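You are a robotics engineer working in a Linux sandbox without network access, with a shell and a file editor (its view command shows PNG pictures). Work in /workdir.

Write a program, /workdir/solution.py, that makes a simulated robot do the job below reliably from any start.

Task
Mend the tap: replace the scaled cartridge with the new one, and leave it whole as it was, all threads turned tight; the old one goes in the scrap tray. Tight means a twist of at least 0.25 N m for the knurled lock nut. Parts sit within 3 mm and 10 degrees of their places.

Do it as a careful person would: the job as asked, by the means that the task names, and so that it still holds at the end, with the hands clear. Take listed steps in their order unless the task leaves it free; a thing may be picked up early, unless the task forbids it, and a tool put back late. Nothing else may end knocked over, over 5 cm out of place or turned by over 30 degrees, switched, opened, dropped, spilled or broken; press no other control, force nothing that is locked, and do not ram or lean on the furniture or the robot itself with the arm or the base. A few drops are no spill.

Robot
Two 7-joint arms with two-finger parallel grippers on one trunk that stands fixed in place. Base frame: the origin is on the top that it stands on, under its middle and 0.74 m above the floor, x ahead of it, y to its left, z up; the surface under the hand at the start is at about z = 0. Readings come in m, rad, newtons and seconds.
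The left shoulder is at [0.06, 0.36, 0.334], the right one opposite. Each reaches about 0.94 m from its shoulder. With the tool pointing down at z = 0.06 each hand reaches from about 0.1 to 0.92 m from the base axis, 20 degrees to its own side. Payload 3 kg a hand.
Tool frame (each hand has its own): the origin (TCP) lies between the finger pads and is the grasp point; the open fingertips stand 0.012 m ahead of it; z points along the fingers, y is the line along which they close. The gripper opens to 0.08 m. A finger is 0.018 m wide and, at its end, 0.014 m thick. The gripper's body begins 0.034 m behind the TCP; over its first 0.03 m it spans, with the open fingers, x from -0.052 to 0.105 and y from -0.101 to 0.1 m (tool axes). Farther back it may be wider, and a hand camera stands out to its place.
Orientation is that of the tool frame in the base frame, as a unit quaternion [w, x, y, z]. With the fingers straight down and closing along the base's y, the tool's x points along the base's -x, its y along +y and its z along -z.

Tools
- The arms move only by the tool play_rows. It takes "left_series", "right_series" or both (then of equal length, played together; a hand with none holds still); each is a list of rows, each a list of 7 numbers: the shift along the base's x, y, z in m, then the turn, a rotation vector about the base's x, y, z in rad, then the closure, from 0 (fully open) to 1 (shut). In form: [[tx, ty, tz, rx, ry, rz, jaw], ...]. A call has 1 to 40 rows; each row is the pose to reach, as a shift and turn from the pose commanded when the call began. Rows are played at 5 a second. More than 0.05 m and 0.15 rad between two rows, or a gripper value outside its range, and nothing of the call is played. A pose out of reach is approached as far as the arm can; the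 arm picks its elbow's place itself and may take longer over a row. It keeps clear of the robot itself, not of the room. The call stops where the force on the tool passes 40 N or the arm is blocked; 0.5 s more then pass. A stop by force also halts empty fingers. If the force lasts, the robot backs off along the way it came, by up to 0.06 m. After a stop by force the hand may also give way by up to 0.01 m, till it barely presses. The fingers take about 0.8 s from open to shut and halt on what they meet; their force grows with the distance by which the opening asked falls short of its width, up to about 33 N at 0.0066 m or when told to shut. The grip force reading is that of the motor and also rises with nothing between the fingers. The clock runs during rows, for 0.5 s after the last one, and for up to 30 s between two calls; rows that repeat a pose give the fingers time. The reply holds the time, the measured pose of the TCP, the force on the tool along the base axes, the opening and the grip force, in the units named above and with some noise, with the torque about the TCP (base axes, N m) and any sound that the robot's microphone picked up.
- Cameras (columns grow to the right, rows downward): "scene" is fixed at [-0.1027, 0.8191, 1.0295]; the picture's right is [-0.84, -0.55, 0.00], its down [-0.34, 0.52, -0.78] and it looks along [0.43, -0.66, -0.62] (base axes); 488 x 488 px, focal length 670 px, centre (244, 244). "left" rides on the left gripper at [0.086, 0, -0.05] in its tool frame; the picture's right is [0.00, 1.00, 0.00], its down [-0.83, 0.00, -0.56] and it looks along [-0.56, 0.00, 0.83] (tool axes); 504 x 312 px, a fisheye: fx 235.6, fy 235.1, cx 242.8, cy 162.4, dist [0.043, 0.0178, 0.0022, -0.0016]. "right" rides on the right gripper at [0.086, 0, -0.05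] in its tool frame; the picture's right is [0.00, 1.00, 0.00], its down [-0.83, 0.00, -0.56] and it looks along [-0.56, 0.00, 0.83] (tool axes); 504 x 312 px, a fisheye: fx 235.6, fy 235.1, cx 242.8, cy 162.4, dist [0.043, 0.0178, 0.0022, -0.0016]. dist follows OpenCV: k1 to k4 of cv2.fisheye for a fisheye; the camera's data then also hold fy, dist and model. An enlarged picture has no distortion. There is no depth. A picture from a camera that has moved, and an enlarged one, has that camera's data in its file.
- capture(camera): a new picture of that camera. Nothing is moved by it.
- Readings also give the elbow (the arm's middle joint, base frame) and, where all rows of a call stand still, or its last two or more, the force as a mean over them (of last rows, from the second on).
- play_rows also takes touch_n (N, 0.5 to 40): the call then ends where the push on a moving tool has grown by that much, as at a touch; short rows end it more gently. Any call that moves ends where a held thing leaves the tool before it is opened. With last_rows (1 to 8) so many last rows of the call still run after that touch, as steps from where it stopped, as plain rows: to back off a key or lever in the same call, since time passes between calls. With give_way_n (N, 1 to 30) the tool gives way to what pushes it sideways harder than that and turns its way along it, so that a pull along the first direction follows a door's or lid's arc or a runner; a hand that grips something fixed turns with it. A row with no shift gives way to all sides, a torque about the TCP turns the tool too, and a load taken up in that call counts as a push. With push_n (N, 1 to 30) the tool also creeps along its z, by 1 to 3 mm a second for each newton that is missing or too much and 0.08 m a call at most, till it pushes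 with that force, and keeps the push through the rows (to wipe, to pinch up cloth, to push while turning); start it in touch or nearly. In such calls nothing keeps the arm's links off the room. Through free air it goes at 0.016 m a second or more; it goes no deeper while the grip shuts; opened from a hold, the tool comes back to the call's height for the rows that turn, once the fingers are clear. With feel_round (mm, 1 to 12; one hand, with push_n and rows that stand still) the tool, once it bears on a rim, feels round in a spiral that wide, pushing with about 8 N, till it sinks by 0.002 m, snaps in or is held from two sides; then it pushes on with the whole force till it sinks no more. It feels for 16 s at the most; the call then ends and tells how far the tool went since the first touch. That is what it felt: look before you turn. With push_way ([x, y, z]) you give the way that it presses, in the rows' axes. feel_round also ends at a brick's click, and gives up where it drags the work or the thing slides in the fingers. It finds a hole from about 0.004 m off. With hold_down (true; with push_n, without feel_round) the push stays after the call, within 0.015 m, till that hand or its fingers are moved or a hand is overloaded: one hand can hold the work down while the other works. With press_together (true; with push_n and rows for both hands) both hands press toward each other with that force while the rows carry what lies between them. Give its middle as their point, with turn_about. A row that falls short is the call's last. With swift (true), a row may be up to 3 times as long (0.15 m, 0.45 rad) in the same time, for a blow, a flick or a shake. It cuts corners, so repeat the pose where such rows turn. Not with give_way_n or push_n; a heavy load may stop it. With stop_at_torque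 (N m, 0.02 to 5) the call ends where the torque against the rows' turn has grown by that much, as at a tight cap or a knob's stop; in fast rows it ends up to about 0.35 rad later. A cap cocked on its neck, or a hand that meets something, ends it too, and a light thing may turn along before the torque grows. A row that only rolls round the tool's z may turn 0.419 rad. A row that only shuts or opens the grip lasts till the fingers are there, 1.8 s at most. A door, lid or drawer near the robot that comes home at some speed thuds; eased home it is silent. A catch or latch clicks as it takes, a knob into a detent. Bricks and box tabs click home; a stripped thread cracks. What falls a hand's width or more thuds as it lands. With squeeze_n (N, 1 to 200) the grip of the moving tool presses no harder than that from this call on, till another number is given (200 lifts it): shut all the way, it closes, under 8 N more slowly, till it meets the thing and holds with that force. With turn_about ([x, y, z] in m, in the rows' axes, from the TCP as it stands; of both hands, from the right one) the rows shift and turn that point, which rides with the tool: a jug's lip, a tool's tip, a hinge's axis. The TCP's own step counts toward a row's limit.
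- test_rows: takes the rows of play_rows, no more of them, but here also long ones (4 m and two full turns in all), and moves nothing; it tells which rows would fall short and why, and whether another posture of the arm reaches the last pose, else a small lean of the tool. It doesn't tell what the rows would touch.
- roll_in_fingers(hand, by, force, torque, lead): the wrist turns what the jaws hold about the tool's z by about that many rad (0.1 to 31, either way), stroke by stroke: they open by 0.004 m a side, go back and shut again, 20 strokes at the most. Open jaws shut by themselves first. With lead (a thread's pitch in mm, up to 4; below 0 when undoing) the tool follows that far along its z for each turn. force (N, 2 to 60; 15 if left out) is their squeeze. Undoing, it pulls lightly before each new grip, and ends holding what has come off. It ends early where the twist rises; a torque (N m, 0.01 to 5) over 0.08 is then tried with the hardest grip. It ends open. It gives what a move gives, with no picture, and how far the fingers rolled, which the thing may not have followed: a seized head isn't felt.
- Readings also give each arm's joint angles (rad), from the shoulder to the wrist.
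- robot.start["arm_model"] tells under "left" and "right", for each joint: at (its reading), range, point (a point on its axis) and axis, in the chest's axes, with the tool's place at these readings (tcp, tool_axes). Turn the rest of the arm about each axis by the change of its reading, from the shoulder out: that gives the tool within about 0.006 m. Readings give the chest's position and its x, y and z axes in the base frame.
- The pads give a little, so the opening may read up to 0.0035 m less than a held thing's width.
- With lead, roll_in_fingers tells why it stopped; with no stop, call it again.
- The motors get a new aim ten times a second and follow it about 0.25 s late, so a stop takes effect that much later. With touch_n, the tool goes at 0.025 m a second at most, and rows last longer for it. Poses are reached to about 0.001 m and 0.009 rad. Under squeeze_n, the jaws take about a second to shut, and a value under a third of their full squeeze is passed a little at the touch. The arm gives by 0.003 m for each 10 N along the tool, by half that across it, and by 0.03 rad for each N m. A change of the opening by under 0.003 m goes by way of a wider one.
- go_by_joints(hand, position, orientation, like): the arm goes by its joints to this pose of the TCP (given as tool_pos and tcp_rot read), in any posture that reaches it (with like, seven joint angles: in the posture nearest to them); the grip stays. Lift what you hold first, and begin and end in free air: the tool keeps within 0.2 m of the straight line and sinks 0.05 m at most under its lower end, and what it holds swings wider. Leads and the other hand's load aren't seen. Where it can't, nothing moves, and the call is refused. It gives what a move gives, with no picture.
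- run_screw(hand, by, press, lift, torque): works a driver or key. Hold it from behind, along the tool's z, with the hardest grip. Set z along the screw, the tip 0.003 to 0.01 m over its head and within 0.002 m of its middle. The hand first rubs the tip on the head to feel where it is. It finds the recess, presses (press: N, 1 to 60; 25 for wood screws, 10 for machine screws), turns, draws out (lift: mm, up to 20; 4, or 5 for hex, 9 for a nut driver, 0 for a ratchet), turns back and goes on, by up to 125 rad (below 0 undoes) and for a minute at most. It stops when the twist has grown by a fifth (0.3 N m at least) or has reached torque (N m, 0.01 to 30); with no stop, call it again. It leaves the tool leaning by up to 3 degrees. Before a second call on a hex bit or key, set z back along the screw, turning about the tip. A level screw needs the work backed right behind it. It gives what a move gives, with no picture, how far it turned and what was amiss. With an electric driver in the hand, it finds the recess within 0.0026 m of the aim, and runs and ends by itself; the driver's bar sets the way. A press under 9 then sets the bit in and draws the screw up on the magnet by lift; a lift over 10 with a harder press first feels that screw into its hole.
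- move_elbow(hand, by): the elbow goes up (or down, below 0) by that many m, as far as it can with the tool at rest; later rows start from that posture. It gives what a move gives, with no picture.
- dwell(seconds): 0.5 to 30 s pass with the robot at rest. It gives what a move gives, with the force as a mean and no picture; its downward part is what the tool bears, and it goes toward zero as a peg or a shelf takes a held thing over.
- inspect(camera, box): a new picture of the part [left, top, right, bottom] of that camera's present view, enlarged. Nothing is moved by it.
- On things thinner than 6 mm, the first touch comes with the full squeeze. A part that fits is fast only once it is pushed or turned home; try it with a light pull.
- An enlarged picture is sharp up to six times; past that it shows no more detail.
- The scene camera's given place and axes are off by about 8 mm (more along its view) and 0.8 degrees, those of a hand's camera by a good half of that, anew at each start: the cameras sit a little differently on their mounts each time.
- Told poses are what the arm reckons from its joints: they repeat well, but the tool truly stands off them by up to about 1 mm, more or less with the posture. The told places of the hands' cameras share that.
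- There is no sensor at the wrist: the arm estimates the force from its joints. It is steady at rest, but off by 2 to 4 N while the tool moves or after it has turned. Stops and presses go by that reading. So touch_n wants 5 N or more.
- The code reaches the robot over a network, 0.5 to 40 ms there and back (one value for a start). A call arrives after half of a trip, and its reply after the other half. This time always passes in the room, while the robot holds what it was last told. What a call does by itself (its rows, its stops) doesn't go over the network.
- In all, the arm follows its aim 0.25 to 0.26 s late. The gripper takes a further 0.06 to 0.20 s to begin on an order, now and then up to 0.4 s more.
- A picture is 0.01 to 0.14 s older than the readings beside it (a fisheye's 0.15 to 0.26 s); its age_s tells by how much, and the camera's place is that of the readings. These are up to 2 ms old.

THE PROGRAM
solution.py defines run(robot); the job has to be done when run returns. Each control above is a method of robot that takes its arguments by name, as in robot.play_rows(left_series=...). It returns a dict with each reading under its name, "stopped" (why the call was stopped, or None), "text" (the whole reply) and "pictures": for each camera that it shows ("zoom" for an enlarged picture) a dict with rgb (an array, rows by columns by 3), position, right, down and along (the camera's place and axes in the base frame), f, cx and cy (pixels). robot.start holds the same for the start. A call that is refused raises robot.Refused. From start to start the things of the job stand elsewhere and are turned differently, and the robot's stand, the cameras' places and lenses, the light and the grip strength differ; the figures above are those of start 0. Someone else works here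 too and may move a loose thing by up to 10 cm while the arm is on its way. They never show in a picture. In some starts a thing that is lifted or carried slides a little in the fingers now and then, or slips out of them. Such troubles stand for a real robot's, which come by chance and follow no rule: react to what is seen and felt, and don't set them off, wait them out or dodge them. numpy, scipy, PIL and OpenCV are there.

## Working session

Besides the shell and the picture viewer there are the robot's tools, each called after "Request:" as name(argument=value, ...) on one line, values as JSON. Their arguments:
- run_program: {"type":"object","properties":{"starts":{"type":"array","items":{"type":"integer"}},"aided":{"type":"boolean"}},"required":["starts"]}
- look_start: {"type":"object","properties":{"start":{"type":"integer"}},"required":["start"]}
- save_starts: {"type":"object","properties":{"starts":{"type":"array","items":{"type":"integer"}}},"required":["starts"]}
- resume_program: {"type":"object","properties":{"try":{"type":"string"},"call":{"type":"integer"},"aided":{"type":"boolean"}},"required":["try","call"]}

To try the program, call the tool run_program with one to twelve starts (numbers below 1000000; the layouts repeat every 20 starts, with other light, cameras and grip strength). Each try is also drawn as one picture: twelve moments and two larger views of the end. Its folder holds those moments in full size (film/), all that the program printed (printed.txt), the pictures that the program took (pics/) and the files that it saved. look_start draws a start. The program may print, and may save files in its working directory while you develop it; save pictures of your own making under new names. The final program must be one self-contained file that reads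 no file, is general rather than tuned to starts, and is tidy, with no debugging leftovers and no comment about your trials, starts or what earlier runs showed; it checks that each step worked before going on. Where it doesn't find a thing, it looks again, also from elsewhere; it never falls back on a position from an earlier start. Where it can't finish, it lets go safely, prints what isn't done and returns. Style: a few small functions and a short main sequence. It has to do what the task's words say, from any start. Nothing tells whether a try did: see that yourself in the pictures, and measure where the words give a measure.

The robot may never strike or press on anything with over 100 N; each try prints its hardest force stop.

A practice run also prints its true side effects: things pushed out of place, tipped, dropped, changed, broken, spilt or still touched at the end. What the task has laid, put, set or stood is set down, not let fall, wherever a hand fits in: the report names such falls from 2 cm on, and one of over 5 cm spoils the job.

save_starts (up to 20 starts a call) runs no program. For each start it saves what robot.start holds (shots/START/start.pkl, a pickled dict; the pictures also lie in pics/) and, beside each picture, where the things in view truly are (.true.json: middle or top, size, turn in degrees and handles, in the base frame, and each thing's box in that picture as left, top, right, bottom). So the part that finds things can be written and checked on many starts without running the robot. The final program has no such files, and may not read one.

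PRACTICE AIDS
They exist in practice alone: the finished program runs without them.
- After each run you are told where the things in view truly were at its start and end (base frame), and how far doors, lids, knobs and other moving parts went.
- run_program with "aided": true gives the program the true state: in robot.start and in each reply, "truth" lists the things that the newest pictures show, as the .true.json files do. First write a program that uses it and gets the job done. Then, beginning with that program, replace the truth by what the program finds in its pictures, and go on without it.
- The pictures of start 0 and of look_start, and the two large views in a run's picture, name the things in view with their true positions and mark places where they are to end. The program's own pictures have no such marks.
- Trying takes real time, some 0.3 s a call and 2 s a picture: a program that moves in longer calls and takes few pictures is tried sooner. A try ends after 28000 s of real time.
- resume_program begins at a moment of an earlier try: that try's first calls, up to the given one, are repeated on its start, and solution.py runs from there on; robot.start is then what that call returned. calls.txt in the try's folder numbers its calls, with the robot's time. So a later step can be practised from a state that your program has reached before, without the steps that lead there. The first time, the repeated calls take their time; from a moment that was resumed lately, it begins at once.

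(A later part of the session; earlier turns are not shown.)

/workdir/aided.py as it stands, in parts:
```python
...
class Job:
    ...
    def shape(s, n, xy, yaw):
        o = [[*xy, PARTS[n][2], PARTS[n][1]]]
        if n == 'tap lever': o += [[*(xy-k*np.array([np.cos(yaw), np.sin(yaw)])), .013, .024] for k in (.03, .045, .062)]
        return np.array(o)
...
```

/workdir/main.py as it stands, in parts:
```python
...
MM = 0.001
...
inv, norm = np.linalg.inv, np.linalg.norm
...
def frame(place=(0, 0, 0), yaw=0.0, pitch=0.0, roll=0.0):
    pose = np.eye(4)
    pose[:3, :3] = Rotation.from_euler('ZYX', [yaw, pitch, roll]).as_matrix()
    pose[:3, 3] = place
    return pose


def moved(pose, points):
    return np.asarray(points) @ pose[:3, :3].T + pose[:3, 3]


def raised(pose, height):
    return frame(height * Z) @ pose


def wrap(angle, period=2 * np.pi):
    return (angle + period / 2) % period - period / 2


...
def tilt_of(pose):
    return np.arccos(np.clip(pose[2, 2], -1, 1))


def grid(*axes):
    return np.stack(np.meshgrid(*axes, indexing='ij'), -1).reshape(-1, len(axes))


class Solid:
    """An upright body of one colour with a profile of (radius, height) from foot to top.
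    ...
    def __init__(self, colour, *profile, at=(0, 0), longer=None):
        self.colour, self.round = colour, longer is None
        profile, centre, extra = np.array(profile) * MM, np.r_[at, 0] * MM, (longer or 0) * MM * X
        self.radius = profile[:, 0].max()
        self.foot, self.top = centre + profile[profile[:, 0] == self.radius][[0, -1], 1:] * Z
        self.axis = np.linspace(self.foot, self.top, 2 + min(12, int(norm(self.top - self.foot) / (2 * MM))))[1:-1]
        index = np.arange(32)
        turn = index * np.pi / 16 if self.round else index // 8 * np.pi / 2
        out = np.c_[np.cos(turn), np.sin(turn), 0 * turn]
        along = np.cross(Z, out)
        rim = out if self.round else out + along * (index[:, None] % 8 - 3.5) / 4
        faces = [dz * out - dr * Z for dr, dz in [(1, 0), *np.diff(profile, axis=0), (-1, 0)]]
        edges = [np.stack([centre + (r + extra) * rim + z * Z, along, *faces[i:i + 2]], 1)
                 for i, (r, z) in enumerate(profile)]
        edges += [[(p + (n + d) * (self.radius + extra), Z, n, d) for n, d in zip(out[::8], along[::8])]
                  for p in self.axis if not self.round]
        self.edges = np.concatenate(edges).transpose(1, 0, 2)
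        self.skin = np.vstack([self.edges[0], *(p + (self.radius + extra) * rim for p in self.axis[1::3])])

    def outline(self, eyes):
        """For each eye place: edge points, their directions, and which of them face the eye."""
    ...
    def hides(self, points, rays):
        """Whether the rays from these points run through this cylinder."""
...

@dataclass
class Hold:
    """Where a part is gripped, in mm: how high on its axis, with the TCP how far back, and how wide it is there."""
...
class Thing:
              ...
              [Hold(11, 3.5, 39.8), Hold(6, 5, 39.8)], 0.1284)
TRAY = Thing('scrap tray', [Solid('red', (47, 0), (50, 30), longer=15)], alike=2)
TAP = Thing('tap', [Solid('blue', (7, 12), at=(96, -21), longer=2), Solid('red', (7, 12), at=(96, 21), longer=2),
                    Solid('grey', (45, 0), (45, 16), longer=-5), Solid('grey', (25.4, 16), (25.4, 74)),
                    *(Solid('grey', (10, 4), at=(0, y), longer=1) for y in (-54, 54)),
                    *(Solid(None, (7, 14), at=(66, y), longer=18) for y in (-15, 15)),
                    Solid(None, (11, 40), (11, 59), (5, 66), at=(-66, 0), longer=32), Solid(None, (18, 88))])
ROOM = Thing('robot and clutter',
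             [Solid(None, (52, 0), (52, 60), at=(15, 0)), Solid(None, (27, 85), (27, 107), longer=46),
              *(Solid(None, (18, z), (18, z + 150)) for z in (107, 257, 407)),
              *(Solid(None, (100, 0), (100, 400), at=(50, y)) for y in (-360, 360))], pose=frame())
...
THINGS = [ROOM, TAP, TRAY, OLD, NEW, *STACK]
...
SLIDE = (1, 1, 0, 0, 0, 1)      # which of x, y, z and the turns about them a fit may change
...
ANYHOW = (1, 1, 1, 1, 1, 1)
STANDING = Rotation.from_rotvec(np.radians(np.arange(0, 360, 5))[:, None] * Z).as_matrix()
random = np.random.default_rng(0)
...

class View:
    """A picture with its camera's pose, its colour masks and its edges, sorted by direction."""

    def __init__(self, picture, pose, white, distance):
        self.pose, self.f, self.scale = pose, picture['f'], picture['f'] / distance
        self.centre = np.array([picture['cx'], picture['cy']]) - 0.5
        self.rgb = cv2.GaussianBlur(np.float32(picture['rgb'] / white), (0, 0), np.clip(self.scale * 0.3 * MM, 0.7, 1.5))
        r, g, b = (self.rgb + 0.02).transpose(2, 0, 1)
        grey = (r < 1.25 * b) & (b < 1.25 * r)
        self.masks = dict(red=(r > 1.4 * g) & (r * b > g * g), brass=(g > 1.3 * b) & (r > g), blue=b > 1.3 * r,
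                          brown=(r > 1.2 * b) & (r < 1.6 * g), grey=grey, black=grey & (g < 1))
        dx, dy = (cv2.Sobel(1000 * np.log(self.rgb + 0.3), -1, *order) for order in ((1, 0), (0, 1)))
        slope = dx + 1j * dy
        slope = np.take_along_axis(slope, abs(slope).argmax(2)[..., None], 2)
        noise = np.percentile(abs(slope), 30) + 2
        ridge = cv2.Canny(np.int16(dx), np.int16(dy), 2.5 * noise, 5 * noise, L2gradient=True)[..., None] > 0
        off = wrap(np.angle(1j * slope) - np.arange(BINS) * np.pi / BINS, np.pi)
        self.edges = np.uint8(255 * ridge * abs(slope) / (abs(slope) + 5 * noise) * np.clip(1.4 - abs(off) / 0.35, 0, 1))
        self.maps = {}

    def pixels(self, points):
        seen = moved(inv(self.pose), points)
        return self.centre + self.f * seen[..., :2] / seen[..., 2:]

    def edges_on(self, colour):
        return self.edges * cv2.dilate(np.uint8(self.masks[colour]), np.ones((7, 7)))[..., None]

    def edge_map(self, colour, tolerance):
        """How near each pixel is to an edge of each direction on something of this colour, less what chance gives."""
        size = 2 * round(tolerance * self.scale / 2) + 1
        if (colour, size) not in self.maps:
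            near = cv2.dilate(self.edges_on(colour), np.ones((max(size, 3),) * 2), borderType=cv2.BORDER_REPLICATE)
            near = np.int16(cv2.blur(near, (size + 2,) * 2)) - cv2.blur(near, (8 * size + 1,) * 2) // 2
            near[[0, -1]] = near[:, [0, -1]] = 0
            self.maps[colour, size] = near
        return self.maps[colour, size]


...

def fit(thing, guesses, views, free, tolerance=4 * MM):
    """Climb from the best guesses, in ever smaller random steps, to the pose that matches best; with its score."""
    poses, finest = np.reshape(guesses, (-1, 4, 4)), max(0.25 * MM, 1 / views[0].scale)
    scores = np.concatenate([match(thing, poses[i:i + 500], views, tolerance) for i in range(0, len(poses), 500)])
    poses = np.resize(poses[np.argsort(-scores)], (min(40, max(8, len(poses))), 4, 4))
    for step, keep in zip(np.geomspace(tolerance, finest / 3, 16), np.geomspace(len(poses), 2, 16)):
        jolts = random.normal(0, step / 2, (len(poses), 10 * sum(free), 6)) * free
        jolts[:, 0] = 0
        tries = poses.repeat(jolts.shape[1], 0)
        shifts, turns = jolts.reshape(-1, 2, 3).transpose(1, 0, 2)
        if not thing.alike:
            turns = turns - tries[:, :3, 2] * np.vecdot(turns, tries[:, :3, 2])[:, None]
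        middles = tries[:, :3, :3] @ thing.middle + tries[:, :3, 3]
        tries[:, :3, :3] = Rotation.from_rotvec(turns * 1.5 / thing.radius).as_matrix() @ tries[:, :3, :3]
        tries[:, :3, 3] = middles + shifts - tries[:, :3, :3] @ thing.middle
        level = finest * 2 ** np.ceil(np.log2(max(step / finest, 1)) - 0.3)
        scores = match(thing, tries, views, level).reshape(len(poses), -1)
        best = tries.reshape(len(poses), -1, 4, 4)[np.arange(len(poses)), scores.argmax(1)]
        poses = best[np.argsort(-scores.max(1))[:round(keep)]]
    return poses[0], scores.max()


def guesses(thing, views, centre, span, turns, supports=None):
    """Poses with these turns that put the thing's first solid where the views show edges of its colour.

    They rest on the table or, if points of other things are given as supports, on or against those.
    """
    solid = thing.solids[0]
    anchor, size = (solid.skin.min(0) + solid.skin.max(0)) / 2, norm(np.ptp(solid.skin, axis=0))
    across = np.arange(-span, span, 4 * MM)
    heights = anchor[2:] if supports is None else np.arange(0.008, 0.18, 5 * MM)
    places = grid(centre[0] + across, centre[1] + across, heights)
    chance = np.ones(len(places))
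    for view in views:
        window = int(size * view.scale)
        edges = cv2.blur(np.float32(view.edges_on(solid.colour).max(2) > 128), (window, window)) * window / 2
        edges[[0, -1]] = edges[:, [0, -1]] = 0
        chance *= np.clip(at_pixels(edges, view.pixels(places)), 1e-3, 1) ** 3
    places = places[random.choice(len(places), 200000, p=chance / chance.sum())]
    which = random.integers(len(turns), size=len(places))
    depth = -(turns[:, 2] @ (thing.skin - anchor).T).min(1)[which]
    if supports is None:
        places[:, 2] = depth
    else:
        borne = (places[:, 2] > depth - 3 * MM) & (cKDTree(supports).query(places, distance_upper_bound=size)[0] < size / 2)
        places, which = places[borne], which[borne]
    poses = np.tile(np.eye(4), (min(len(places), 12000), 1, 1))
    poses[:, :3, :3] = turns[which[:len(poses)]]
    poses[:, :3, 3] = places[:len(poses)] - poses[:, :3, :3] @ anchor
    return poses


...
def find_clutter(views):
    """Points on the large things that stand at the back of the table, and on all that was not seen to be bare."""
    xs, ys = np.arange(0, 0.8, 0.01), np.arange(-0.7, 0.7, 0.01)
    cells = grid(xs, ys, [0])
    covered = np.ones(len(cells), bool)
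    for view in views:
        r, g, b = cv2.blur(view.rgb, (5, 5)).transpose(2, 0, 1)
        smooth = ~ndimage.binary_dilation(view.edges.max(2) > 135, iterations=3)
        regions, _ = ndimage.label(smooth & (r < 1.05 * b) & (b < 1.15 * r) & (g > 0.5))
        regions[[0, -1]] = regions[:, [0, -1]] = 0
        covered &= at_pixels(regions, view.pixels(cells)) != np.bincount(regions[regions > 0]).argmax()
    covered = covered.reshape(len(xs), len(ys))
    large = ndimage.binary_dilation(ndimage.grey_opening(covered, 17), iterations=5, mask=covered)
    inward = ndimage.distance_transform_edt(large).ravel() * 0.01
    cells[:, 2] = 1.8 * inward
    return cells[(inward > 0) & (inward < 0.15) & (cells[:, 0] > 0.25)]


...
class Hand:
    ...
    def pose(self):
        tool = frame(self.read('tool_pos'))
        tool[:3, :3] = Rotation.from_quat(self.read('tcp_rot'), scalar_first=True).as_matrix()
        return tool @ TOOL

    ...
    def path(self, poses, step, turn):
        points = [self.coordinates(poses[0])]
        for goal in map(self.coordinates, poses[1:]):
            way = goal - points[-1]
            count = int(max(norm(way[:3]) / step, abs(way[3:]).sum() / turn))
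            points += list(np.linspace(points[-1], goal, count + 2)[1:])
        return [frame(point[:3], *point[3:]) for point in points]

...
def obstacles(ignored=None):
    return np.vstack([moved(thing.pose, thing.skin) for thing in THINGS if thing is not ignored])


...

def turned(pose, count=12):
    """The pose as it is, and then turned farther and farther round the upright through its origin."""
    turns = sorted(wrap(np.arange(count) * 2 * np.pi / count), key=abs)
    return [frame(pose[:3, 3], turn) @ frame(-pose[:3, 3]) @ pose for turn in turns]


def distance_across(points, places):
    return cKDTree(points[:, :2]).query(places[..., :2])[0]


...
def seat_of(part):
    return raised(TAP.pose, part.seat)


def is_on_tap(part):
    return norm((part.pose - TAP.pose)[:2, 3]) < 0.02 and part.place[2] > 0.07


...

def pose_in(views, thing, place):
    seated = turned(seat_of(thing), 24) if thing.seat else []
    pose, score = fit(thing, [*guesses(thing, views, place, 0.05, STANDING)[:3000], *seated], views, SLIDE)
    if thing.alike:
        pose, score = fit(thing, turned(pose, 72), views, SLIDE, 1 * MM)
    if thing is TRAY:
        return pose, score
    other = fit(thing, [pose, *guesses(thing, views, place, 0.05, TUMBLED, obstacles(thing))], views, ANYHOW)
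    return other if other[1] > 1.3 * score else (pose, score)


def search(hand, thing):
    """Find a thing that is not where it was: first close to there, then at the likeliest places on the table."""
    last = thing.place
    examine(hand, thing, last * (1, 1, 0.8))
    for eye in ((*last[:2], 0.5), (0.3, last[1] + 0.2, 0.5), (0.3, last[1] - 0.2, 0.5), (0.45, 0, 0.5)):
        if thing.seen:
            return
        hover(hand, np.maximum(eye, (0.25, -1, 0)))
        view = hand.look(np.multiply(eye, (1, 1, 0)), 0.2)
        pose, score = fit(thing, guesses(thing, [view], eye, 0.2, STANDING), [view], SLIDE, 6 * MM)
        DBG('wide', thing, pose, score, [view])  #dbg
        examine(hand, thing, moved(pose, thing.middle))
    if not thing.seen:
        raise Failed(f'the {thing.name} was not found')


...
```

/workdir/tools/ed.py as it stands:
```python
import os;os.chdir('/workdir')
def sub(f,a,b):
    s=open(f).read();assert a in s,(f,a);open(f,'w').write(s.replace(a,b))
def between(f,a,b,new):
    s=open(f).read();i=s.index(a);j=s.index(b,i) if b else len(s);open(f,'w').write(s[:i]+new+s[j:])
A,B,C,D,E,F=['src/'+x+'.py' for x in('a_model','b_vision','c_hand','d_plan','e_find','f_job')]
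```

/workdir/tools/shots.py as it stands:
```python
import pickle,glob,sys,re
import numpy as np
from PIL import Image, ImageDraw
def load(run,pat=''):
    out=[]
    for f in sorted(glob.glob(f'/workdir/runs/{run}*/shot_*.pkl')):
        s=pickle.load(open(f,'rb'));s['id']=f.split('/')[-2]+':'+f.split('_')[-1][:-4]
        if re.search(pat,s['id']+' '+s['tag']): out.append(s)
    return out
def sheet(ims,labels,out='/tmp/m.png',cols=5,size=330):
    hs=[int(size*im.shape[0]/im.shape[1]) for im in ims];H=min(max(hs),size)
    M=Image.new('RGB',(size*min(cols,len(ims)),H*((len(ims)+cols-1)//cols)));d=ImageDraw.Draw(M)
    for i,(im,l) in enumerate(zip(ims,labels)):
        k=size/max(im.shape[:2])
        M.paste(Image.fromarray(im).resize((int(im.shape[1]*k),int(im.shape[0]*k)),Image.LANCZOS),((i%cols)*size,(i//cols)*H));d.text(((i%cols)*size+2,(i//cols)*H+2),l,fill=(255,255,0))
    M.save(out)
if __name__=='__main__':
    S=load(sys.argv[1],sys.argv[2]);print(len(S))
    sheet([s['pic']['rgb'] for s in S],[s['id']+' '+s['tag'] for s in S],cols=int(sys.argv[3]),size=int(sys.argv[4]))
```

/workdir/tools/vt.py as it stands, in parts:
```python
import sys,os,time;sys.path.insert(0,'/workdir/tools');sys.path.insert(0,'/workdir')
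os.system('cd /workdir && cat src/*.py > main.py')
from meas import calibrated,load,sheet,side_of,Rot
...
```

```bash
cd /workdir
free -m; cat /sys/fs/cgroup/memory.max 2>/dev/null; tail -3 runs/025_start{2,3,18,4}/printed.txt; ls runs/025_start4; dmesg 2>/dev/null | grep -i -E "oom|killed" | tail -3
cat > tools/ft.py <<'E'
import sys,os,time,pickle,glob,re;sys.path.insert(0,'/workdir/tools');sys.path.insert(0,'/workdir')
os.system('cd /workdir && cat src/*.py > main.py')
from shots import sheet
from main import *
import main
main.DBG=lambda *a:None
np.set_printoptions(suppress=True,linewidth=200,precision=1)
TH={t.name:t for t in THINGS}
def fits(run,pat=''):
    for f in sorted(glob.glob(f'/workdir/runs/{run}/fit_*.pkl')):
        d=pickle.load(open(f,'rb'));d['id']=f.split('/')[-2].replace('_start','/')+':'+str(int(f[-8:-4]))
        if re.search(pat,d['id']+' '+d['tag']+' '+d['name']):
            for n,p in d['poses'].items(): TH[n].pose=p;TH[n].seen=True
            ROOM.skin=d['room'];d['t']=TH[d['name']];d['V']=[View(*a) for a in d['views']];d['q']=d['truth'].get(d['name'])
            for v,a in zip(d['V'],d['views']): v.raw=a[0]['rgb']
            yield d
def draw(v,t,pose,im=None,col=(0,255,0)):
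    im=v.raw.copy() if im is None else im;eye=moved(inv(pose),v.pose[:3,3])[None]
    for so in t.solids:
        for p,d,vis in so.outline(eye):
            p=p.reshape(-1,3);vis=np.broadcast_to(vis,(1,len(p)))[0]
            for o in t.solids:
                if o is not so and o.round and len(o.axis): vis=vis&~o.hides(p,eye-p)
            for u in v.pixels(moved(pose,p[vis])): cv2.circle(im,tuple(np.int32(np.clip(u,-9e3,9e3)*16)),20 if v.scale>2500 else 8,col,-1,cv2.LINE_AA,4)
    return im
E
cat > /tmp/t5.py <<'E'
import sys;sys.path.insert(0,'/workdir/tools')
from ft import *
import resource
mem=lambda:resource.getrusage(0).ru_maxrss//1024
print(mem())
for d in fits('025_start8','wide'):
    v=d['V'][0];print(v.raw.shape,mem());t0=time.time()
    g=guesses(TAP,[v],v.pose[:3,3],.35,STANDING);print(mem(),time.time()-t0);fit(TAP,g,[v],SLIDE,8*MM);print(mem(),time.time()-t0);break
for d in fits('025_start8','examine.*cart'):
    t0=time.time();pose_in(d['V'],d['t'],d['place']);print(mem(),time.time()-t0);break
E
python /tmp/t5.py
```

```text
               total        used        free      shared  buff/cache   available
Mem:            3984         355        3390          13         462        3628
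Swap:              0           0           0
__pycache__
log.txt
pics
printed.txt
prog.py
solution.py
96
(504, 504, 3) 193
193 0.04625582695007324
211 1.529911994934082
574 9.0652916431427tail: option used in invalid context -- 3
```

```bash
cd /workdir && cat > /tmp/t6.py <<'E'
import sys;sys.path.insert(0,'/workdir/tools')
from ft import *
ims=[];lab=[]
for d in fits('025*','examine'):
    if d['q']['tilt']>20 and 'ring' not in d['name'] or d['id'] in('025/8:55','025/11:55','025/8:97'):
        v=d['V'][1];im=draw(v,d['t'],d['pose']) if d['score']>.22 else v.raw;u=np.clip(v.pixels(np.array(d['q']['centre'])),150,354).astype(int);ims.append(im if d['t'] is TRAY else im[u[1]-150:u[1]+150,u[0]-150:u[0]+150].copy());lab.append(d['id']+' %.2f'%d['score'])
sheet(ims,lab,cols=6,size=270)
E
python /tmp/t6.py
```

```text
(no output)
```

View /tmp/m.png

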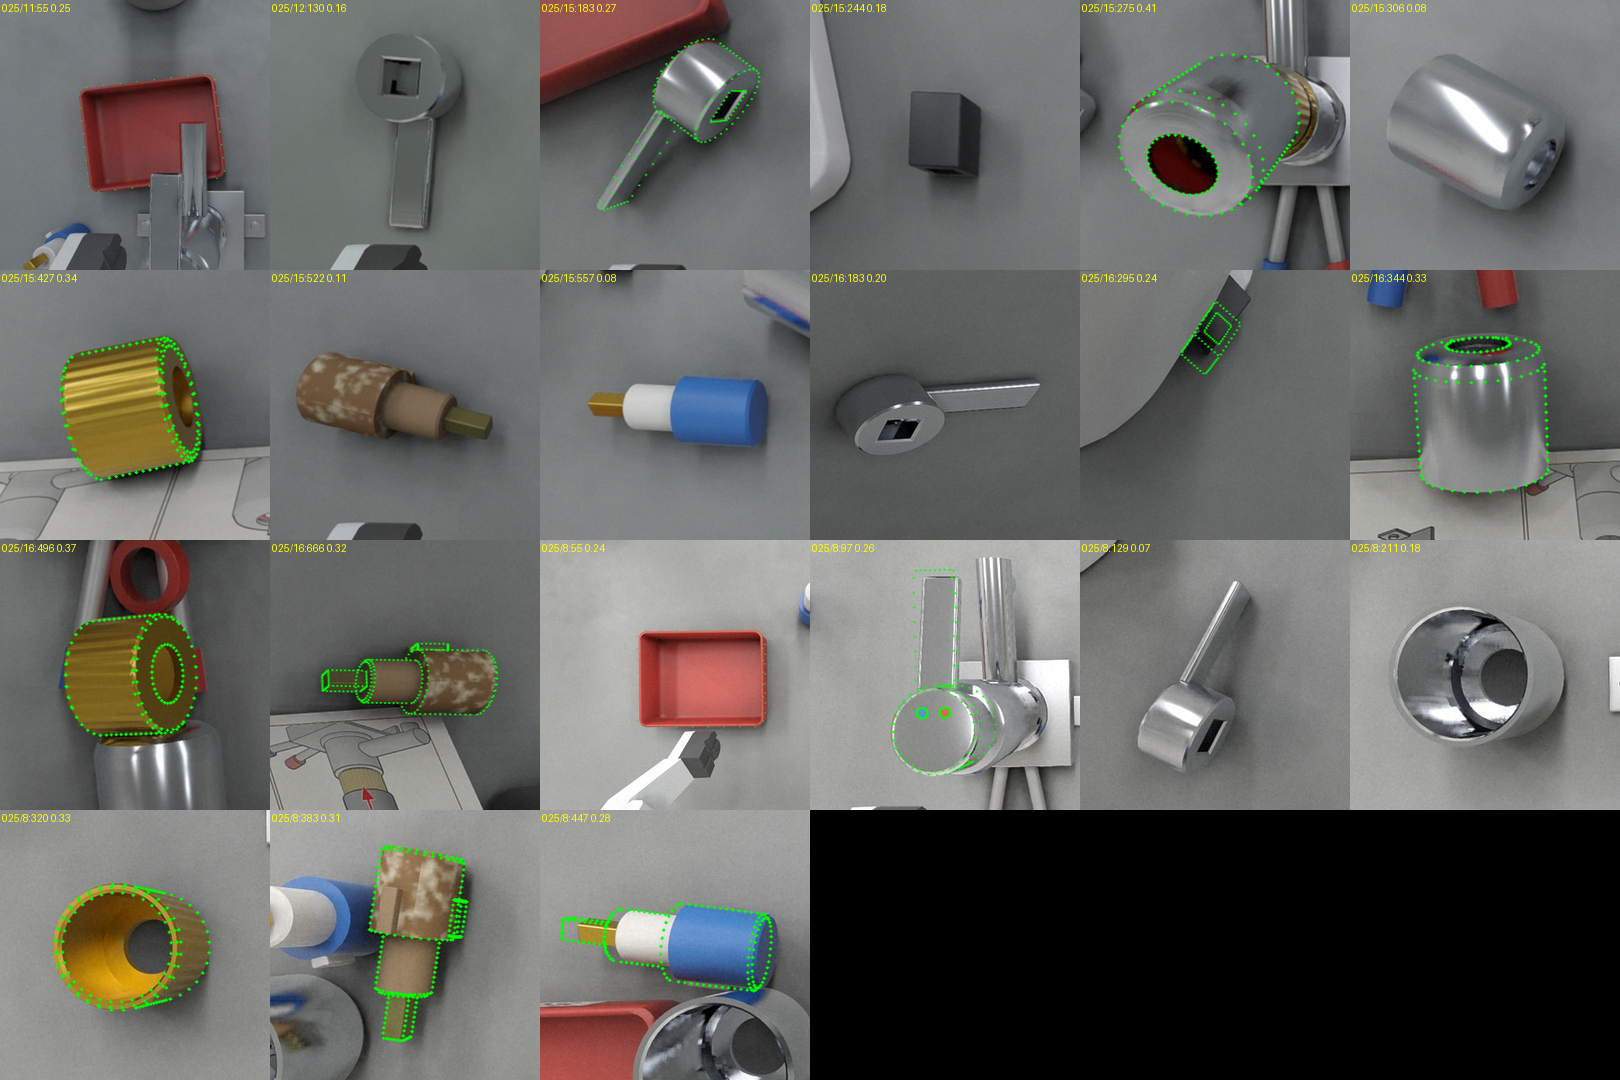

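```bash
cd /workdir && python - <<'E'
import sys;sys.path.insert(0,'/workdir/tools')
from ed import *
between(B,"        slope = dx + 1j * dy","    def pixels(",'''        slope = dx + 1j * dy
        slope = np.take_along_axis(slope, abs(slope).argmax(2)[..., None], 2)
        noise = np.percentile(abs(slope), 30) + 2
        ridge = cv2.Canny(np.int16(dx), np.int16(dy), 2.5 * noise, 5 * noise, L2gradient=True) > 0
        strength = abs(slope[ridge]) / (abs(slope[ridge]) + 5 * noise)
        off = wrap(np.angle(1j * slope[ridge]) - np.arange(BINS) * np.pi / BINS, np.pi)
        self.edges, self.maps = np.zeros((*ridge.shape, BINS), np.uint8), {}
        self.edges[ridge] = 100 * strength * np.clip(1.4 - abs(off) / 0.35, 0, 1)

''')
between(B,"    def edge_map(","def fit(",'''    def evidence(self, colour, tolerance, pixels, directions):
        """How strong (up to 100) an edge runs this way near each pixel on something of this colour, less what chance gives."""
        size = 2 * round(tolerance * self.scale / 2) + 1
        stride = 1 + size // 5
        if (colour, size) not in self.maps:
            near = cv2.dilate(self.edges_on(colour), np.ones((max(size, 3),) * 2), borderType=cv2.BORDER_REPLICATE)
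            near = np.int8((cv2.blur(near, (size + 2,) * 2) - cv2.blur(near, (8 * size + 1,) * 2) // 2)[::stride, ::stride])
            near[[0, -1]] = near[:, [0, -1]] = 0
            self.maps[colour, size] = near
        return at_pixels(self.maps[colour, size], pixels / stride, np.rint(directions * (BINS / np.pi)).astype(int) % BINS)


def at_pixels(image, pixels, *rest):
    row, column = (np.clip(pixels[..., 1 - i] + 0.5, 0, image.shape[i] - 1).astype(int) for i in (0, 1))
    return image[(row, column, *rest)]


def match(thing, poses, views, tolerance):
    """For each pose: the mean strength (up to 1) of the pictures' edges along the thing's visible edges."""
    if len(poses) > 200:
        return np.concatenate([match(thing, some, views, tolerance) for some in np.array_split(poses, 2)])
    total, count = np.zeros(len(poses)), np.full(len(poses), 10.0 * len(views))
    for view in views:
        seen = inv(view.pose) @ poses
        turn, shift = seen[:, :3, :3].mT, seen[:, None, :3, 3]
        eyes = -shift @ turn.mT
        for solid in (solid for solid in thing.solids if solid.colour):
            for points, directions, visible in solid.outline(eyes[:, 0]):
                for other in thing.solids:
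                    if other is not solid and other.round and len(other.axis):
                        visible = visible & ~other.hides(points, eyes - points)
                points, directions = points @ turn + shift, np.atleast_2d(directions) @ turn
                flat = points[..., :2] / points[..., 2:]
                dx, dy = np.moveaxis(directions[..., :2] - flat * directions[..., 2:], -1, 0)
                weight = visible * np.minimum(1, 2 * np.sqrt(dx * dx + dy * dy))
                total += np.vecdot(weight, view.evidence(solid.colour, tolerance, view.centre + view.f * flat, np.arctan2(dy, dx)))
                count += weight.sum(1)
    return total / count / 100


''')
sub(B,".max(2) > 128",".max(2) > 50");sub(B,".max(2) > 135",".max(2) > 52")
between(B,"STANDING = ","class View",'''STANDING = Rotation.from_euler('Z', grid(range(0, 360, 5)), degrees=True).as_matrix()
FALLEN = Rotation.from_euler('ZYZ', grid(range(0, 360, 10), (90, 90, 180), range(0, 360, 45)), degrees=True).as_matrix()
random = np.random.default_rng(0)
TUMBLED = Rotation.random(3000, random).as_matrix()


''')
between(E,"def pose_in(","def search(",'''def pose_in(views, thing, place):
    """The pose near this place that fits the views best, and its score; a plain upright one is preferred."""
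    def best(starts, free):
        pose, _ = fit(thing, starts, views, free)
        return fit(thing, turned(pose, 72 if thing.alike else 1), views, free, 2 * MM)

    upright = best([*guesses(thing, views, place, 0.05, STANDING), *seats(thing)], SLIDE)
    if thing is TRAY:
        return upright
    fallen = best(guesses(thing, views, place, 0.05, FALLEN), ANYHOW)
    propped = best([upright[0], *guesses(thing, views, place, 0.05, TUMBLED, obstacles(thing))], ANYHOW)
    other = max(fallen, propped, key=lambda result: result[1])
    DBG('  ', upright, fallen, propped) if 0 else None  #dbg
    return other if other[1] > 1.2 * upright[1] else upright


''')
between(D,"def turned(","def distance_across",'''def turned(pose, count=12):
    """The pose as it is, and then turned farther and farther round its own axis."""
    return [pose @ frame(yaw=turn) for turn in sorted(wrap(np.arange(count) * 2 * np.pi / count), key=abs)]


''')
sub(D,"def is_on_tap(",'''def seats(part):
    """The ways in which the part may rest on the tap: the nut also sits loose on its thread."""
    rises = [0, THREAD_TURNS * THREAD_PITCH] if part is NUT else [0]
    return [pose for rise in rises for pose in turned(raised(seat_of(part), rise), part.alike or 1)]


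def is_on_tap(''')
E
cat > /tmp/t7.py <<'E'
import sys;sys.path.insert(0,'/workdir/tools')
from ft import *
import resource,cProfile,pstats
for d in fits('025_start8','examine.*new'):
    pr=cProfile.Profile();pr.enable();print(pose_in(d['V'],d['t'],d['place'])[1]);pr.disable();pstats.Stats(pr).sort_stats('tottime').print_stats(8);break
print(resource.getrusage(0).ru_maxrss//1024)
E
python /tmp/t7.py | cut -c1-150 | grep -v '^$'
```

```text
0.3936136165089634
         1501184 function calls (1500120 primitive calls) in 25.537 seconds
   Ordered by: internal time
   List reduced from 178 to 8 due to restriction <8>
   ncalls  tottime  percall  cumtime  percall filename:lineno(function)
 1213/149   10.071    0.008   25.141    0.169 /workdir/main.py:238(match)
    20430    7.565    0.000    8.774    0.000 /workdir/main.py:96(hides)
    16344    1.102    0.000    3.964    0.000 /workdir/main.py:221(evidence)
    16353    0.997    0.000    1.877    0.000 /workdir/main.py:233(at_pixels)
    24516    0.926    0.000    1.407    0.000 /workdir/main.py:83(outline)
    61290    0.780    0.000    0.780    0.000 /workdir/main.py:99(<genexpr>)
      135    0.563    0.004    0.563    0.004 {blur}
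242
```

```bash
cd /workdir && python - <<'E'
import sys;sys.path.insert(0,'/workdir/tools')
from ed import *
between(A,"        self.edges = np.concatenate(edges)","@dataclass\nclass Hold",'''        self.edges = np.float32(np.concatenate(edges).transpose(1, 2, 0)).copy()
        self.skin = np.vstack([self.edges[0].T, *(p + (self.radius + extra) * rim for p in self.axis[1::3])])

    def outline(self, eyes):
        """For each eye: edge points, their directions, and which of them face it. Points are columns here."""
        points, directions, *normals = self.edges
        yield points, directions, np.any([eyes @ normal > (points * normal).sum(0) for normal in normals], 0)
        if self.round:
            x, y, _ = (eyes - self.foot).T
            ratio = self.radius / np.maximum(np.hypot(x, y), self.radius)
            turns = np.arctan2(y, x) + np.outer((-1, 1), np.arccos(ratio))
            flanks = self.radius * np.dstack([np.cos(turns), np.sin(turns), 0 * turns])[..., None] + self.axis.T
            yield np.float32(np.dstack(flanks)), np.float32(Z[:, None]), ratio[:, None] < 1

    def hides(self, points, eyes):
        """Whether this cylinder stands between these points (columns) and each eye."""
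        x, y, z = np.moveaxis(points - np.float32(self.foot[:, None]), -2, 0)
        dx, dy, dz = np.moveaxis(eyes[..., None] - points + 1e-9, -2, 0)
        one, other = -z / dz, (float(self.top[2] - self.foot[2]) - z) / dz
        enter, leave = np.maximum(np.minimum(one, other), 0), np.maximum(one, other)
        nearest = np.clip(-(x * dx + y * dy) / (dx * dx + dy * dy), enter, leave)
        return (leave > 1e-3) & ((x + nearest * dx) ** 2 + (y + nearest * dy) ** 2 < (0.98 * self.radius) ** 2)


''')
between(B,"    def evidence(","def fit(",'''    def evidence(self, colour, tolerance, points, directions):
        """How strong (up to 1) an edge runs this way near each point on something of this colour, less what chance gives."""
        size = 2 * round(tolerance * self.scale / 2) + 1
        stride = 1 + size // 5
        if (colour, size) not in self.maps:
            near = cv2.dilate(self.edges_on(colour), np.ones((max(size, 3),) * 2), borderType=cv2.BORDER_REPLICATE)
            near = np.int8((cv2.blur(near, (size + 2,) * 2) - cv2.blur(near, (8 * size + 1,) * 2) // 2)[::stride, ::stride])
            near[[0, -1]] = near[:, [0, -1]] = 0
            self.maps[colour, size] = near
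        pixels = [(float(centre) + self.f * point) / stride for centre, point in zip(self.centre, points)]
        return at_pixels(self.maps[colour, size], *pixels, np.int16(directions * (BINS / np.pi) + BINS + 0.5) % BINS) / 100


def at_pixels(image, columns, rows, *rest):
    rows, columns = (np.clip(index + 0.5, 0, size - 1).astype(int) for index, size in zip((rows, columns), image.shape))
    return image[rows, columns, *rest]


def match(thing, poses, views, tolerance):
    """For each pose: the mean strength of the pictures' edges along the thing's visible edges."""
    if len(poses) > 200:
        return np.concatenate([match(thing, some, views, tolerance) for some in np.array_split(poses, 2)])
    total, count = np.zeros(len(poses)), np.full(len(poses), 10.0 * len(views))
    for view in views:
        turn, shift = np.dsplit(np.float32(inv(view.pose)[:3] @ poses), [3])
        eyes = -(turn * shift).sum(1)
        for solid in (solid for solid in thing.solids if solid.colour):
            for points, directions, visible in solid.outline(eyes):
                for other in thing.solids:
                    if other is not solid and other.round and len(other.axis):
                        visible = visible & ~other.hides(points, eyes)
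                (x, y, z), (dx, dy, dz) = (turn @ points + shift).swapaxes(0, 1), (turn @ directions).swapaxes(0, 1)
                dx, dy = dx - x / z * dz, dy - y / z * dz
                weight = visible * np.minimum(1, 2 * np.sqrt(dx * dx + dy * dy))
                total += np.vecdot(weight, view.evidence(solid.colour, tolerance, (x / z, y / z), np.arctan2(dy, dx)))
                count += weight.sum(1)
    return total / count


''')
sub(B,"np.concatenate([match(thing, poses[i:i + 500], views, tolerance) for i in range(0, len(poses), 500)])","match(thing, poses, views, tolerance)")
sub(B,"at_pixels(edges, view.pixels(places))","at_pixels(edges, *view.pixels(places).T)")
sub(B,"at_pixels(regions, view.pixels(cells))","at_pixels(regions, *view.pixels(cells).T)")
sub(B,"pose, picture['f'], picture","pose, float(picture['f']), picture")
between('tools/ft.py',"            p=p.reshape(-1,3);vis","            for u in",'''            for o in t.solids:
                if o is not so and o.round and len(o.axis): vis=vis&~o.hides(p,eye)
            p=p.reshape(3,-1).T if p.size else np.zeros((0,3));vis=np.broadcast_to(vis,(1,len(p)))[0]
''')
sub(E,"    DBG('  ', upright, fallen, propped) if 0 else None  #dbg\n","    print('   kinds %.2f %.2f %.2f' % (upright[1], fallen[1], propped[1]), end='')  #dbg\n")
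E
python /tmp/t7.py | cut -c1-130 | grep -v '^$'
cat > /tmp/t8.py <<'E'
import sys;sys.path.insert(0,'/workdir/tools')
from ft import *
from scipy.optimize import minimize
def opt(make,x,data,free,steps):
    x=np.array(x,float)
    def f(x,refit=False):
        t=make(x);s=0
        for e in data:
            P,sc=fit(t,e[1],e[0],free,.7*MM);s+=sc
            if refit: e[1]=P
        return s/len(data)
    b=f(x,True);print('start',round(b,3))
    for st in steps:
        for i in range(len(x)):
            for sg in(1,-1):
                y=x.copy();y[i]+=sg*st;v=f(y)
                if v>b+.001: x,b=y,f(y,True);break
        print(x.round(2).tolist(),round(b,3))
D=[[d['V'],d['pose']] for d in fits('025*','examine scrap')]
opt(lambda x:Thing('t',[Solid('red',(x[0],0),(x[1],x[2]),(x[3],x[2]),longer=x[4])],alike=2),[47,50,30,47.5,15],D[:5],SLIDE,(1,1,.5,.5))
E
python /tmp/t8.py
```

```text
   kinds 0.39 0.12 0.400.3936136155844966
         1440772 function calls (1439744 primitive calls) in 12.555 seconds
   Ordered by: internal time
   List reduced from 186 to 8 due to restriction <8>
   ncalls  tottime  percall  cumtime  percall filename:lineno(function)
    14784    3.043    0.000    4.022    0.000 /workdir/main.py:94(hides)
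 1130/102    2.440    0.002   12.124    0.119 /workdir/main.py:237(match)
    11088    1.262    0.000    3.953    0.000 /workdir/main.py:219(evidence)
    11097    1.260    0.000    1.849    0.000 /workdir/main.py:232(at_pixels)
    18480    0.752    0.000    1.210    0.000 /workdir/main.py:83(outline)
      135    0.560    0.004    0.560    0.004 {blur}
    35276    0.360    0.000    0.360    0.000 {method 'reduce' of 'numpy.ufunc' objects}
242
start 0.357
[48.0, 50.0, 29.0, 47.5, 15.0] 0.378
[49.0, 50.0, 29.0, 47.5, 15.0] 0.386
[49.5, 50.0, 29.5, 47.5, 15.0] 0.39
[49.5, 50.0, 29.5, 47.5, 15.0] 0.39
```

```bash
cd /workdir && python - <<'E'
import sys;sys.path.insert(0,'/workdir/tools')
from ed import *
sub(A,"(47, 0), (50, 30), longer=15","(49, 0), (50, 29.5), (47.5, 29.5), longer=15")
E
cat > tools/pin.py <<'E'
"pose_in on saved examine views: pin.py run regex"
import sys;sys.path.insert(0,'/workdir/tools')
from ft import *
ims=[];lab=[];R={}
for d in fits(sys.argv[1],sys.argv[2]):
    if d['tag']!='examine':continue
    t=d['t'];P,sc=pose_in(d['V'],t,d['place']);q=d['q'];R[d['id']]=P
    print(' ',d['id'],t.name[:9],'%.2f'%sc,(moved(P,t.middle)-q['centre'])*1000,'tilt %.0f/%d'%(np.degrees(tilt_of(P)),q['tilt']))
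    v=d['V'][1];u=np.clip(v.pixels(np.array(q['centre'])),150,354).astype(int);ims.append(draw(v,t,P)[u[1]-150:u[1]+150,u[0]-150:u[0]+150].copy());lab.append(d['id']+' %.2f'%sc)
sheet(ims,lab,cols=6,size=260);pickle.dump(R,open('/tmp/pin_%s.pkl'%re.sub(r'\W','',sys.argv[2]),'wb'))
E
export OMP_NUM_THREADS=1; python tools/pin.py '025*' 'lever|adapter|dome' > /tmp/a.txt & sleep 2; python tools/pin.py '025*' 'nut|:[0-9]{3} .*cartr|ring' > /tmp/b.txt; wait; cat /tmp/a.txt /tmp/b.txt | sed 's/kinds//'
```

```text
    0.25 0.21 0.33  025/11:98 tap lever 0.33 [-0.2 -0.4 -1. ] tilt 7/7
    0.38 0.17 0.39  025/12:98 tap lever 0.38 [-0.6  0.5  0.7] tilt 0/1
    0.16 0.37 0.16  025/12:130 tap lever 0.37 [-1.   0.4 -2.9] tilt 179/180
    0.40 0.24 0.41  025/12:158 stem adap 0.40 [-0.   0.3 -0.1] tilt 0/0
    0.31 0.16 0.39  025/15:126 tap lever 0.39 [ 0.3  0.3 -1.1] tilt 7/6
    0.09 0.32 0.32  025/15:183 tap lever 0.32 [-0.3 -0.3 -2. ] tilt 89/90
    0.38 0.19 0.42  025/15:214 stem adap 0.38 [ 0.5  0.2 -0.1] tilt 0/0
    0.13 0.36 0.19  025/15:244 stem adap 0.36 [-0.3 -0.6 -1.1] tilt 90/90
    0.14 0.19 0.41  025/15:275 dome cove 0.41 [-0.6 -0.2 -1. ] tilt 29/28
    0.08 0.31 0.11  025/15:306 dome cove 0.31 [ 0.5  0.6 -0.8] tilt 89/90
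    0.28 0.23 0.37  025/16:106 tap lever 0.37 [1.3 0.  1.4] tilt 8/7
    0.20 0.42 0.22  025/16:183 tap lever 0.42 [ 5.1  1.6 -1.7] tilt 177/180
    0.28 0.32 0.33  025/16:233 stem adap 0.28 [ 0.3 -1.3 -0.1] tilt 0/0
    0.24 0.30 0.34  025/16:295 stem adap 0.34 [24.7 -7.3 -2.2] tilt 91/90
    0.09 0.34 0.34  025/16:344 dome cove 0.34 [ 0.8 -1.7  0.6] tilt 91/90
    0.32 0.17 0.40  025/5:98 tap lever 0.40 [0.  1.  0.1] tilt 7/7
    0.26 0.15 0.34  025/8:97 tap lever 0.34 [0.1 0.8 0.4] tilt 7/7
    0.07 0.30 0.09  025/8:129 tap lever 0.30 [ 0.1 -0.9 -0.7] tilt 89/90
    0.40 0.16 0.41  025/8:147 stem adap 0.40 [ 0.   0.2 -0.1] tilt 0/0
    0.43 0.29 0.44  025/8:179 stem adap 0.43 [ 0.  -0.5 -0.1] tilt 0/0
    0.18 0.35 0.21  025/8:211 dome cove 0.35 [ 0.2  0.6 -1.3] tilt 180/180
    0.00 0.00 0.00  025/15:341 heat limi 0.00 [-16.1  33.8 739.4] tilt 0/180
    0.11 0.35 0.34  025/15:427 knurled l 0.35 [ 0.9 -0.5 -1.5] tilt 91/90
    0.38 0.36 0.47  025/15:459 thrust ri 0.47 [-0.3  0.4 -1.2] tilt 1/180
    0.33 0.22 0.33  025/15:490 scaled ca 0.33 [ 0.7 -0.4 -0.7] tilt 0/0
    0.08 0.42 0.11  025/15:522 scaled ca 0.42 [ 0.1  0.3 -0.3] tilt 91/90
    0.06 0.38 0.09  025/15:557 new cartr 0.38 [ 0.5  0.5 -0.7] tilt 90/90
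    0.29 0.28 0.41  025/16:400 heat limi 0.41 [ 0.8 -0.8  0.2] tilt 2/2
    0.14 0.24 0.38  025/16:496 knurled l 0.38 [ 0.2 -1.4  0.7] tilt 55/54
    0.46 0.36 0.47  025/16:568 thrust ri 0.46 [ 1.4 -1.6  0. ] tilt 0/180
    0.28 0.24 0.32  025/16:607 scaled ca 0.28 [ 0.3 -0.8 -0.7] tilt 0/0
    0.12 0.43 0.42  025/16:666 scaled ca 0.43 [ 3.2 -2.2  0.7] tilt 90/90
    0.42 0.09 0.42  025/16:697 new cartr 0.42 [ 0.5 -0.4 -0.7] tilt 0/0
    0.50 0.34 0.51  025/8:242 heat limi 0.50 [ -12.9  -20.4 -153.6] tilt 0/0
    0.25 0.33 0.33  025/8:320 knurled l 0.33 [ 0.5  0.3 -0.8] tilt 180/180
    0.54 0.31 0.55  025/8:352 thrust ri 0.54 [-0.7  0.4  0. ] tilt 0/0
    0.14 0.41 0.41  025/8:383 scaled ca 0.41 [-0.   1.1 -3.5] tilt 91/90
    0.09 0.40 0.29  025/8:447 new cartr 0.40 [-2.4 -0.1 -1.5] tilt 89/90
```

```bash
cd /workdir && cat > /tmp/t9.py <<'E'
import sys;sys.path.insert(0,'/workdir/tools')
from ft import *
def spot(view,thing,centre):
    res=[]
    for turns in(STANDING,FALLEN):
        poses=guesses(thing,[view],centre,.2,turns)
        free=distance_across(obstacles(thing),poses[:,:3,:3]@thing.middle+poses[:,:3,3])>8*MM
        res.append(fit(thing,poses[free],[view],SLIDE,6*MM))
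    return res
for d in fits(sys.argv[1],'wide'):
    t=d['t'];v=d['V'][0];c=np.array(d['q']['centre']);u=v.pixels(c);t0=time.time()
    r=spot(v,t,t.place)
    print(d['id'],t.name[:9],'IN ' if (abs(u-252)<235).all() and c[2]<.04 else 'out',d['q']['tilt'],' | '.join('%.2f %3.0f'%(s,norm(moved(P,t.middle)-c)*1000) for P,s in r))
E
export OMP_NUM_THREADS=1; python /tmp/t9.py '025_start1[56]' > /tmp/a.txt & sleep 2; (python /tmp/t9.py '025_start1[12]';python /tmp/t9.py '025_start[58]') > /tmp/b.txt; wait; cat /tmp/a.txt /tmp/b.txt | grep IN;  cat /tmp/a.txt /tmp/b.txt | grep out | awk '{printf "%s %s %s; ",$2,$(NF-4),$(NF-1)}'
```

```text
025/15:146 tap lever IN  90 0.17 176 | 0.34   4
025/15:401 knurled l IN  90 0.16   7 | 0.43   1
025/15:447 thrust ri IN  180 0.54   0 | 0.41   0
025/15:510 scaled ca IN  90 0.20  31 | 0.44   1
025/15:544 new cartr IN  90 0.12  30 | 0.47   1
025/16:317 dome cove IN  90 0.16   6 | 0.38   2
025/16:366 heat limi IN  2 0.14 191 | 0.28 195
025/16:466 knurled l IN  54 0.24  13 | 0.28   8
025/16:517 thrust ri IN  180 0.51   2 | 0.42   2
025/16:685 new cartr IN  0 0.49   2 | 0.39   1
025/11:118 tap lever IN  0 0.43   1 | 0.29 166
025/12:118 tap lever IN  180 0.24   3 | 0.38   1
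025/12:178 stem adap IN  90 0.21 332 | 0.46   1
025/8:167 stem adap IN  0 0.39   1 | 0.32   0
025/8:199 dome cove IN  180 0.33   1 | 0.39   1
025/8:308 knurled l IN  180 0.35   2 | 0.43   1
025/8:371 scaled ca IN  90 0.23 114 | 0.40   2
025/8:405 new cartr IN  90 0.20  56 | 0.45   2
tap 0.16 0.22; stem 0.27 0.41; stem 0.27 0.51; dome 0.18 0.34; dome 0.15 0.28; heat 0.11 0.16; scaled 0.25 0.31; tap 0.12 0.24; tap 0.14 0.28; stem 0.28 0.39; stem 0.22 0.45; scaled 0.25 0.34; scaled 0.18 0.36; tap 0.15 0.28; tap 0.12 0.20; stem 0.27 0.39; tap 0.15 0.24; tap 0.17 0.24; tap 0.13 0.19; tap 0.14 0.28; heat 0.52 0.40; thrust 0.53 0.30; 
```

```bash
cd /workdir && grep -B3 "failed stem" runs/025_start8/log.txt | cut -c1-150; grep -h CAL runs/025*/log.txt | cut -c1-150; head -3 runs/025_start15/log.txt | cut -c1-200; grep -h confirm runs/02[35]*/log.txt | awk '{n=$3" "$4; for(i=5;i<8;i++) if($i ~ /^-?[01]\.[0-9][0-9]$/){s[n]=s[n]" "$i;break}} END{for(n in s) print n":"s[n]}' | python -c "
import sys
for l in sys.stdin:
    n,v=l.split(':');v=sorted(map(float,v.split()));print(n,len(v),v[:7],v[len(v)//2])"
```

```text
  129 examine tap lever 0.07 shift [-2.2 -9.7 -3.7] yaw -23.6 tilt 0.0 | err [ 0.   0.7 -3.7] yaw -89 tilt 90
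   !! 131 ["left hand out of reach, approached as far as the arm can: row 2 (row 2: the arm would meet the robot's body; short by 0.029 m and 0.0 rad)
  133 confirm stem adapter 0.00 shift [0. 0. 0.] yaw 0.0 tilt 0.0 | err [-0.1  0.1 -0.1] yaw -0 tilt 0
failed stem adapter it is not where it was
CAL [ 0.2748  0.0498 -0.0003 -0.0024 -0.0003 -0.0014 -0.0001 -0.005  -0.0048 -0.0065] [0.07 1.15 0.18 0.15 0.14 0.06 0.19 0.1  0.31]
CAL [ 0.2748  0.0499 -0.0002 -0.0042  0.0028 -0.0004  0.0005  0.002   0.0098  0.0068] [0.14 0.16 0.15 0.13 0.34 0.13 0.08 0.13 0.07]
CAL [ 0.3249 -0.1    -0.0002 -0.0013  0.002   0.002   0.0015 -0.0026  0.0076 -0.0022] [0.04 0.18 0.07 0.28 0.09 0.2  0.18 0.16 0.12]
CAL [ 0.3255  0.2499  0.0007 -0.0043 -0.0037 -0.0008 -0.0026 -0.0024  0.0101  0.008 ] [0.04 0.21 0.36 0.04 0.28 0.14 0.48 0.13 0.11]
CAL [ 0.2746  0.1513 -0.0002  0.002  -0.0002 -0.0011  0.0066  0.0031 -0.0033  0.0052] [ 0.12  4.38 45.23  0.09  0.34  0.05  0.06  0.22  0.26]
CAL [ 0.3249  0.1001  0.0003 -0.0007  0.0042  0.0036  0.0013  0.0137 -0.003  -0.0008] [0.06 0.1  0.08 0.09 0.12 0.07 0.28 0.07 0.1 ]
CAL [ 0.3249 -0.1    -0.0002 -0.0013  0.002   0.002   0.0015 -0.0026  0.0076 -0.0022] [0.04 0.18 0.07 0.28 0.09 0.2  0.18 0.16 0.12]
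   !! 44 ['left hand would fall short: row 1 (row 1: the arm is stretched; short by 0.021 m and 0.052 rad; no clear posture reaches the last pose from here; it does with the tool turned by [-0.436, 0.
   !! 45 ['left hand would fall short: row 1 (row 1: the arm is stretched; short by 0.02 m and 0.052 rad; no clear posture reaches the last pose from here; it does with the tool turned by [-0.436, 0.0
new cartridge 27 [0.28, 0.3, 0.31, 0.36, 0.39, 0.39, 0.39] 0.41
tap lever 53 [0.23, 0.25, 0.26, 0.26, 0.27, 0.27, 0.28] 0.36
heat limit 28 [0.38, 0.39, 0.42, 0.42, 0.43, 0.44, 0.44] 0.52
dome cover 35 [0.01, 0.3, 0.31, 0.32, 0.32, 0.33, 0.33] 0.34
scaled cartridge 24 [0.28, 0.28, 0.28, 0.28, 0.28, 0.3, 0.31] 0.35
scrap tray 31 [0.28, 0.3, 0.3, 0.32, 0.32, 0.33, 0.34] 0.35
stem adapter 46 [0.0, 0.35, 0.37, 0.38, 0.38, 0.38, 0.38] 0.46
thrust ring 17 [0.28, 0.32, 0.32, 0.33, 0.34, 0.34, 0.35] 0.48
knurled lock 38 [0.29, 0.3, 0.31, 0.32, 0.32, 0.33, 0.33] 0.37
```

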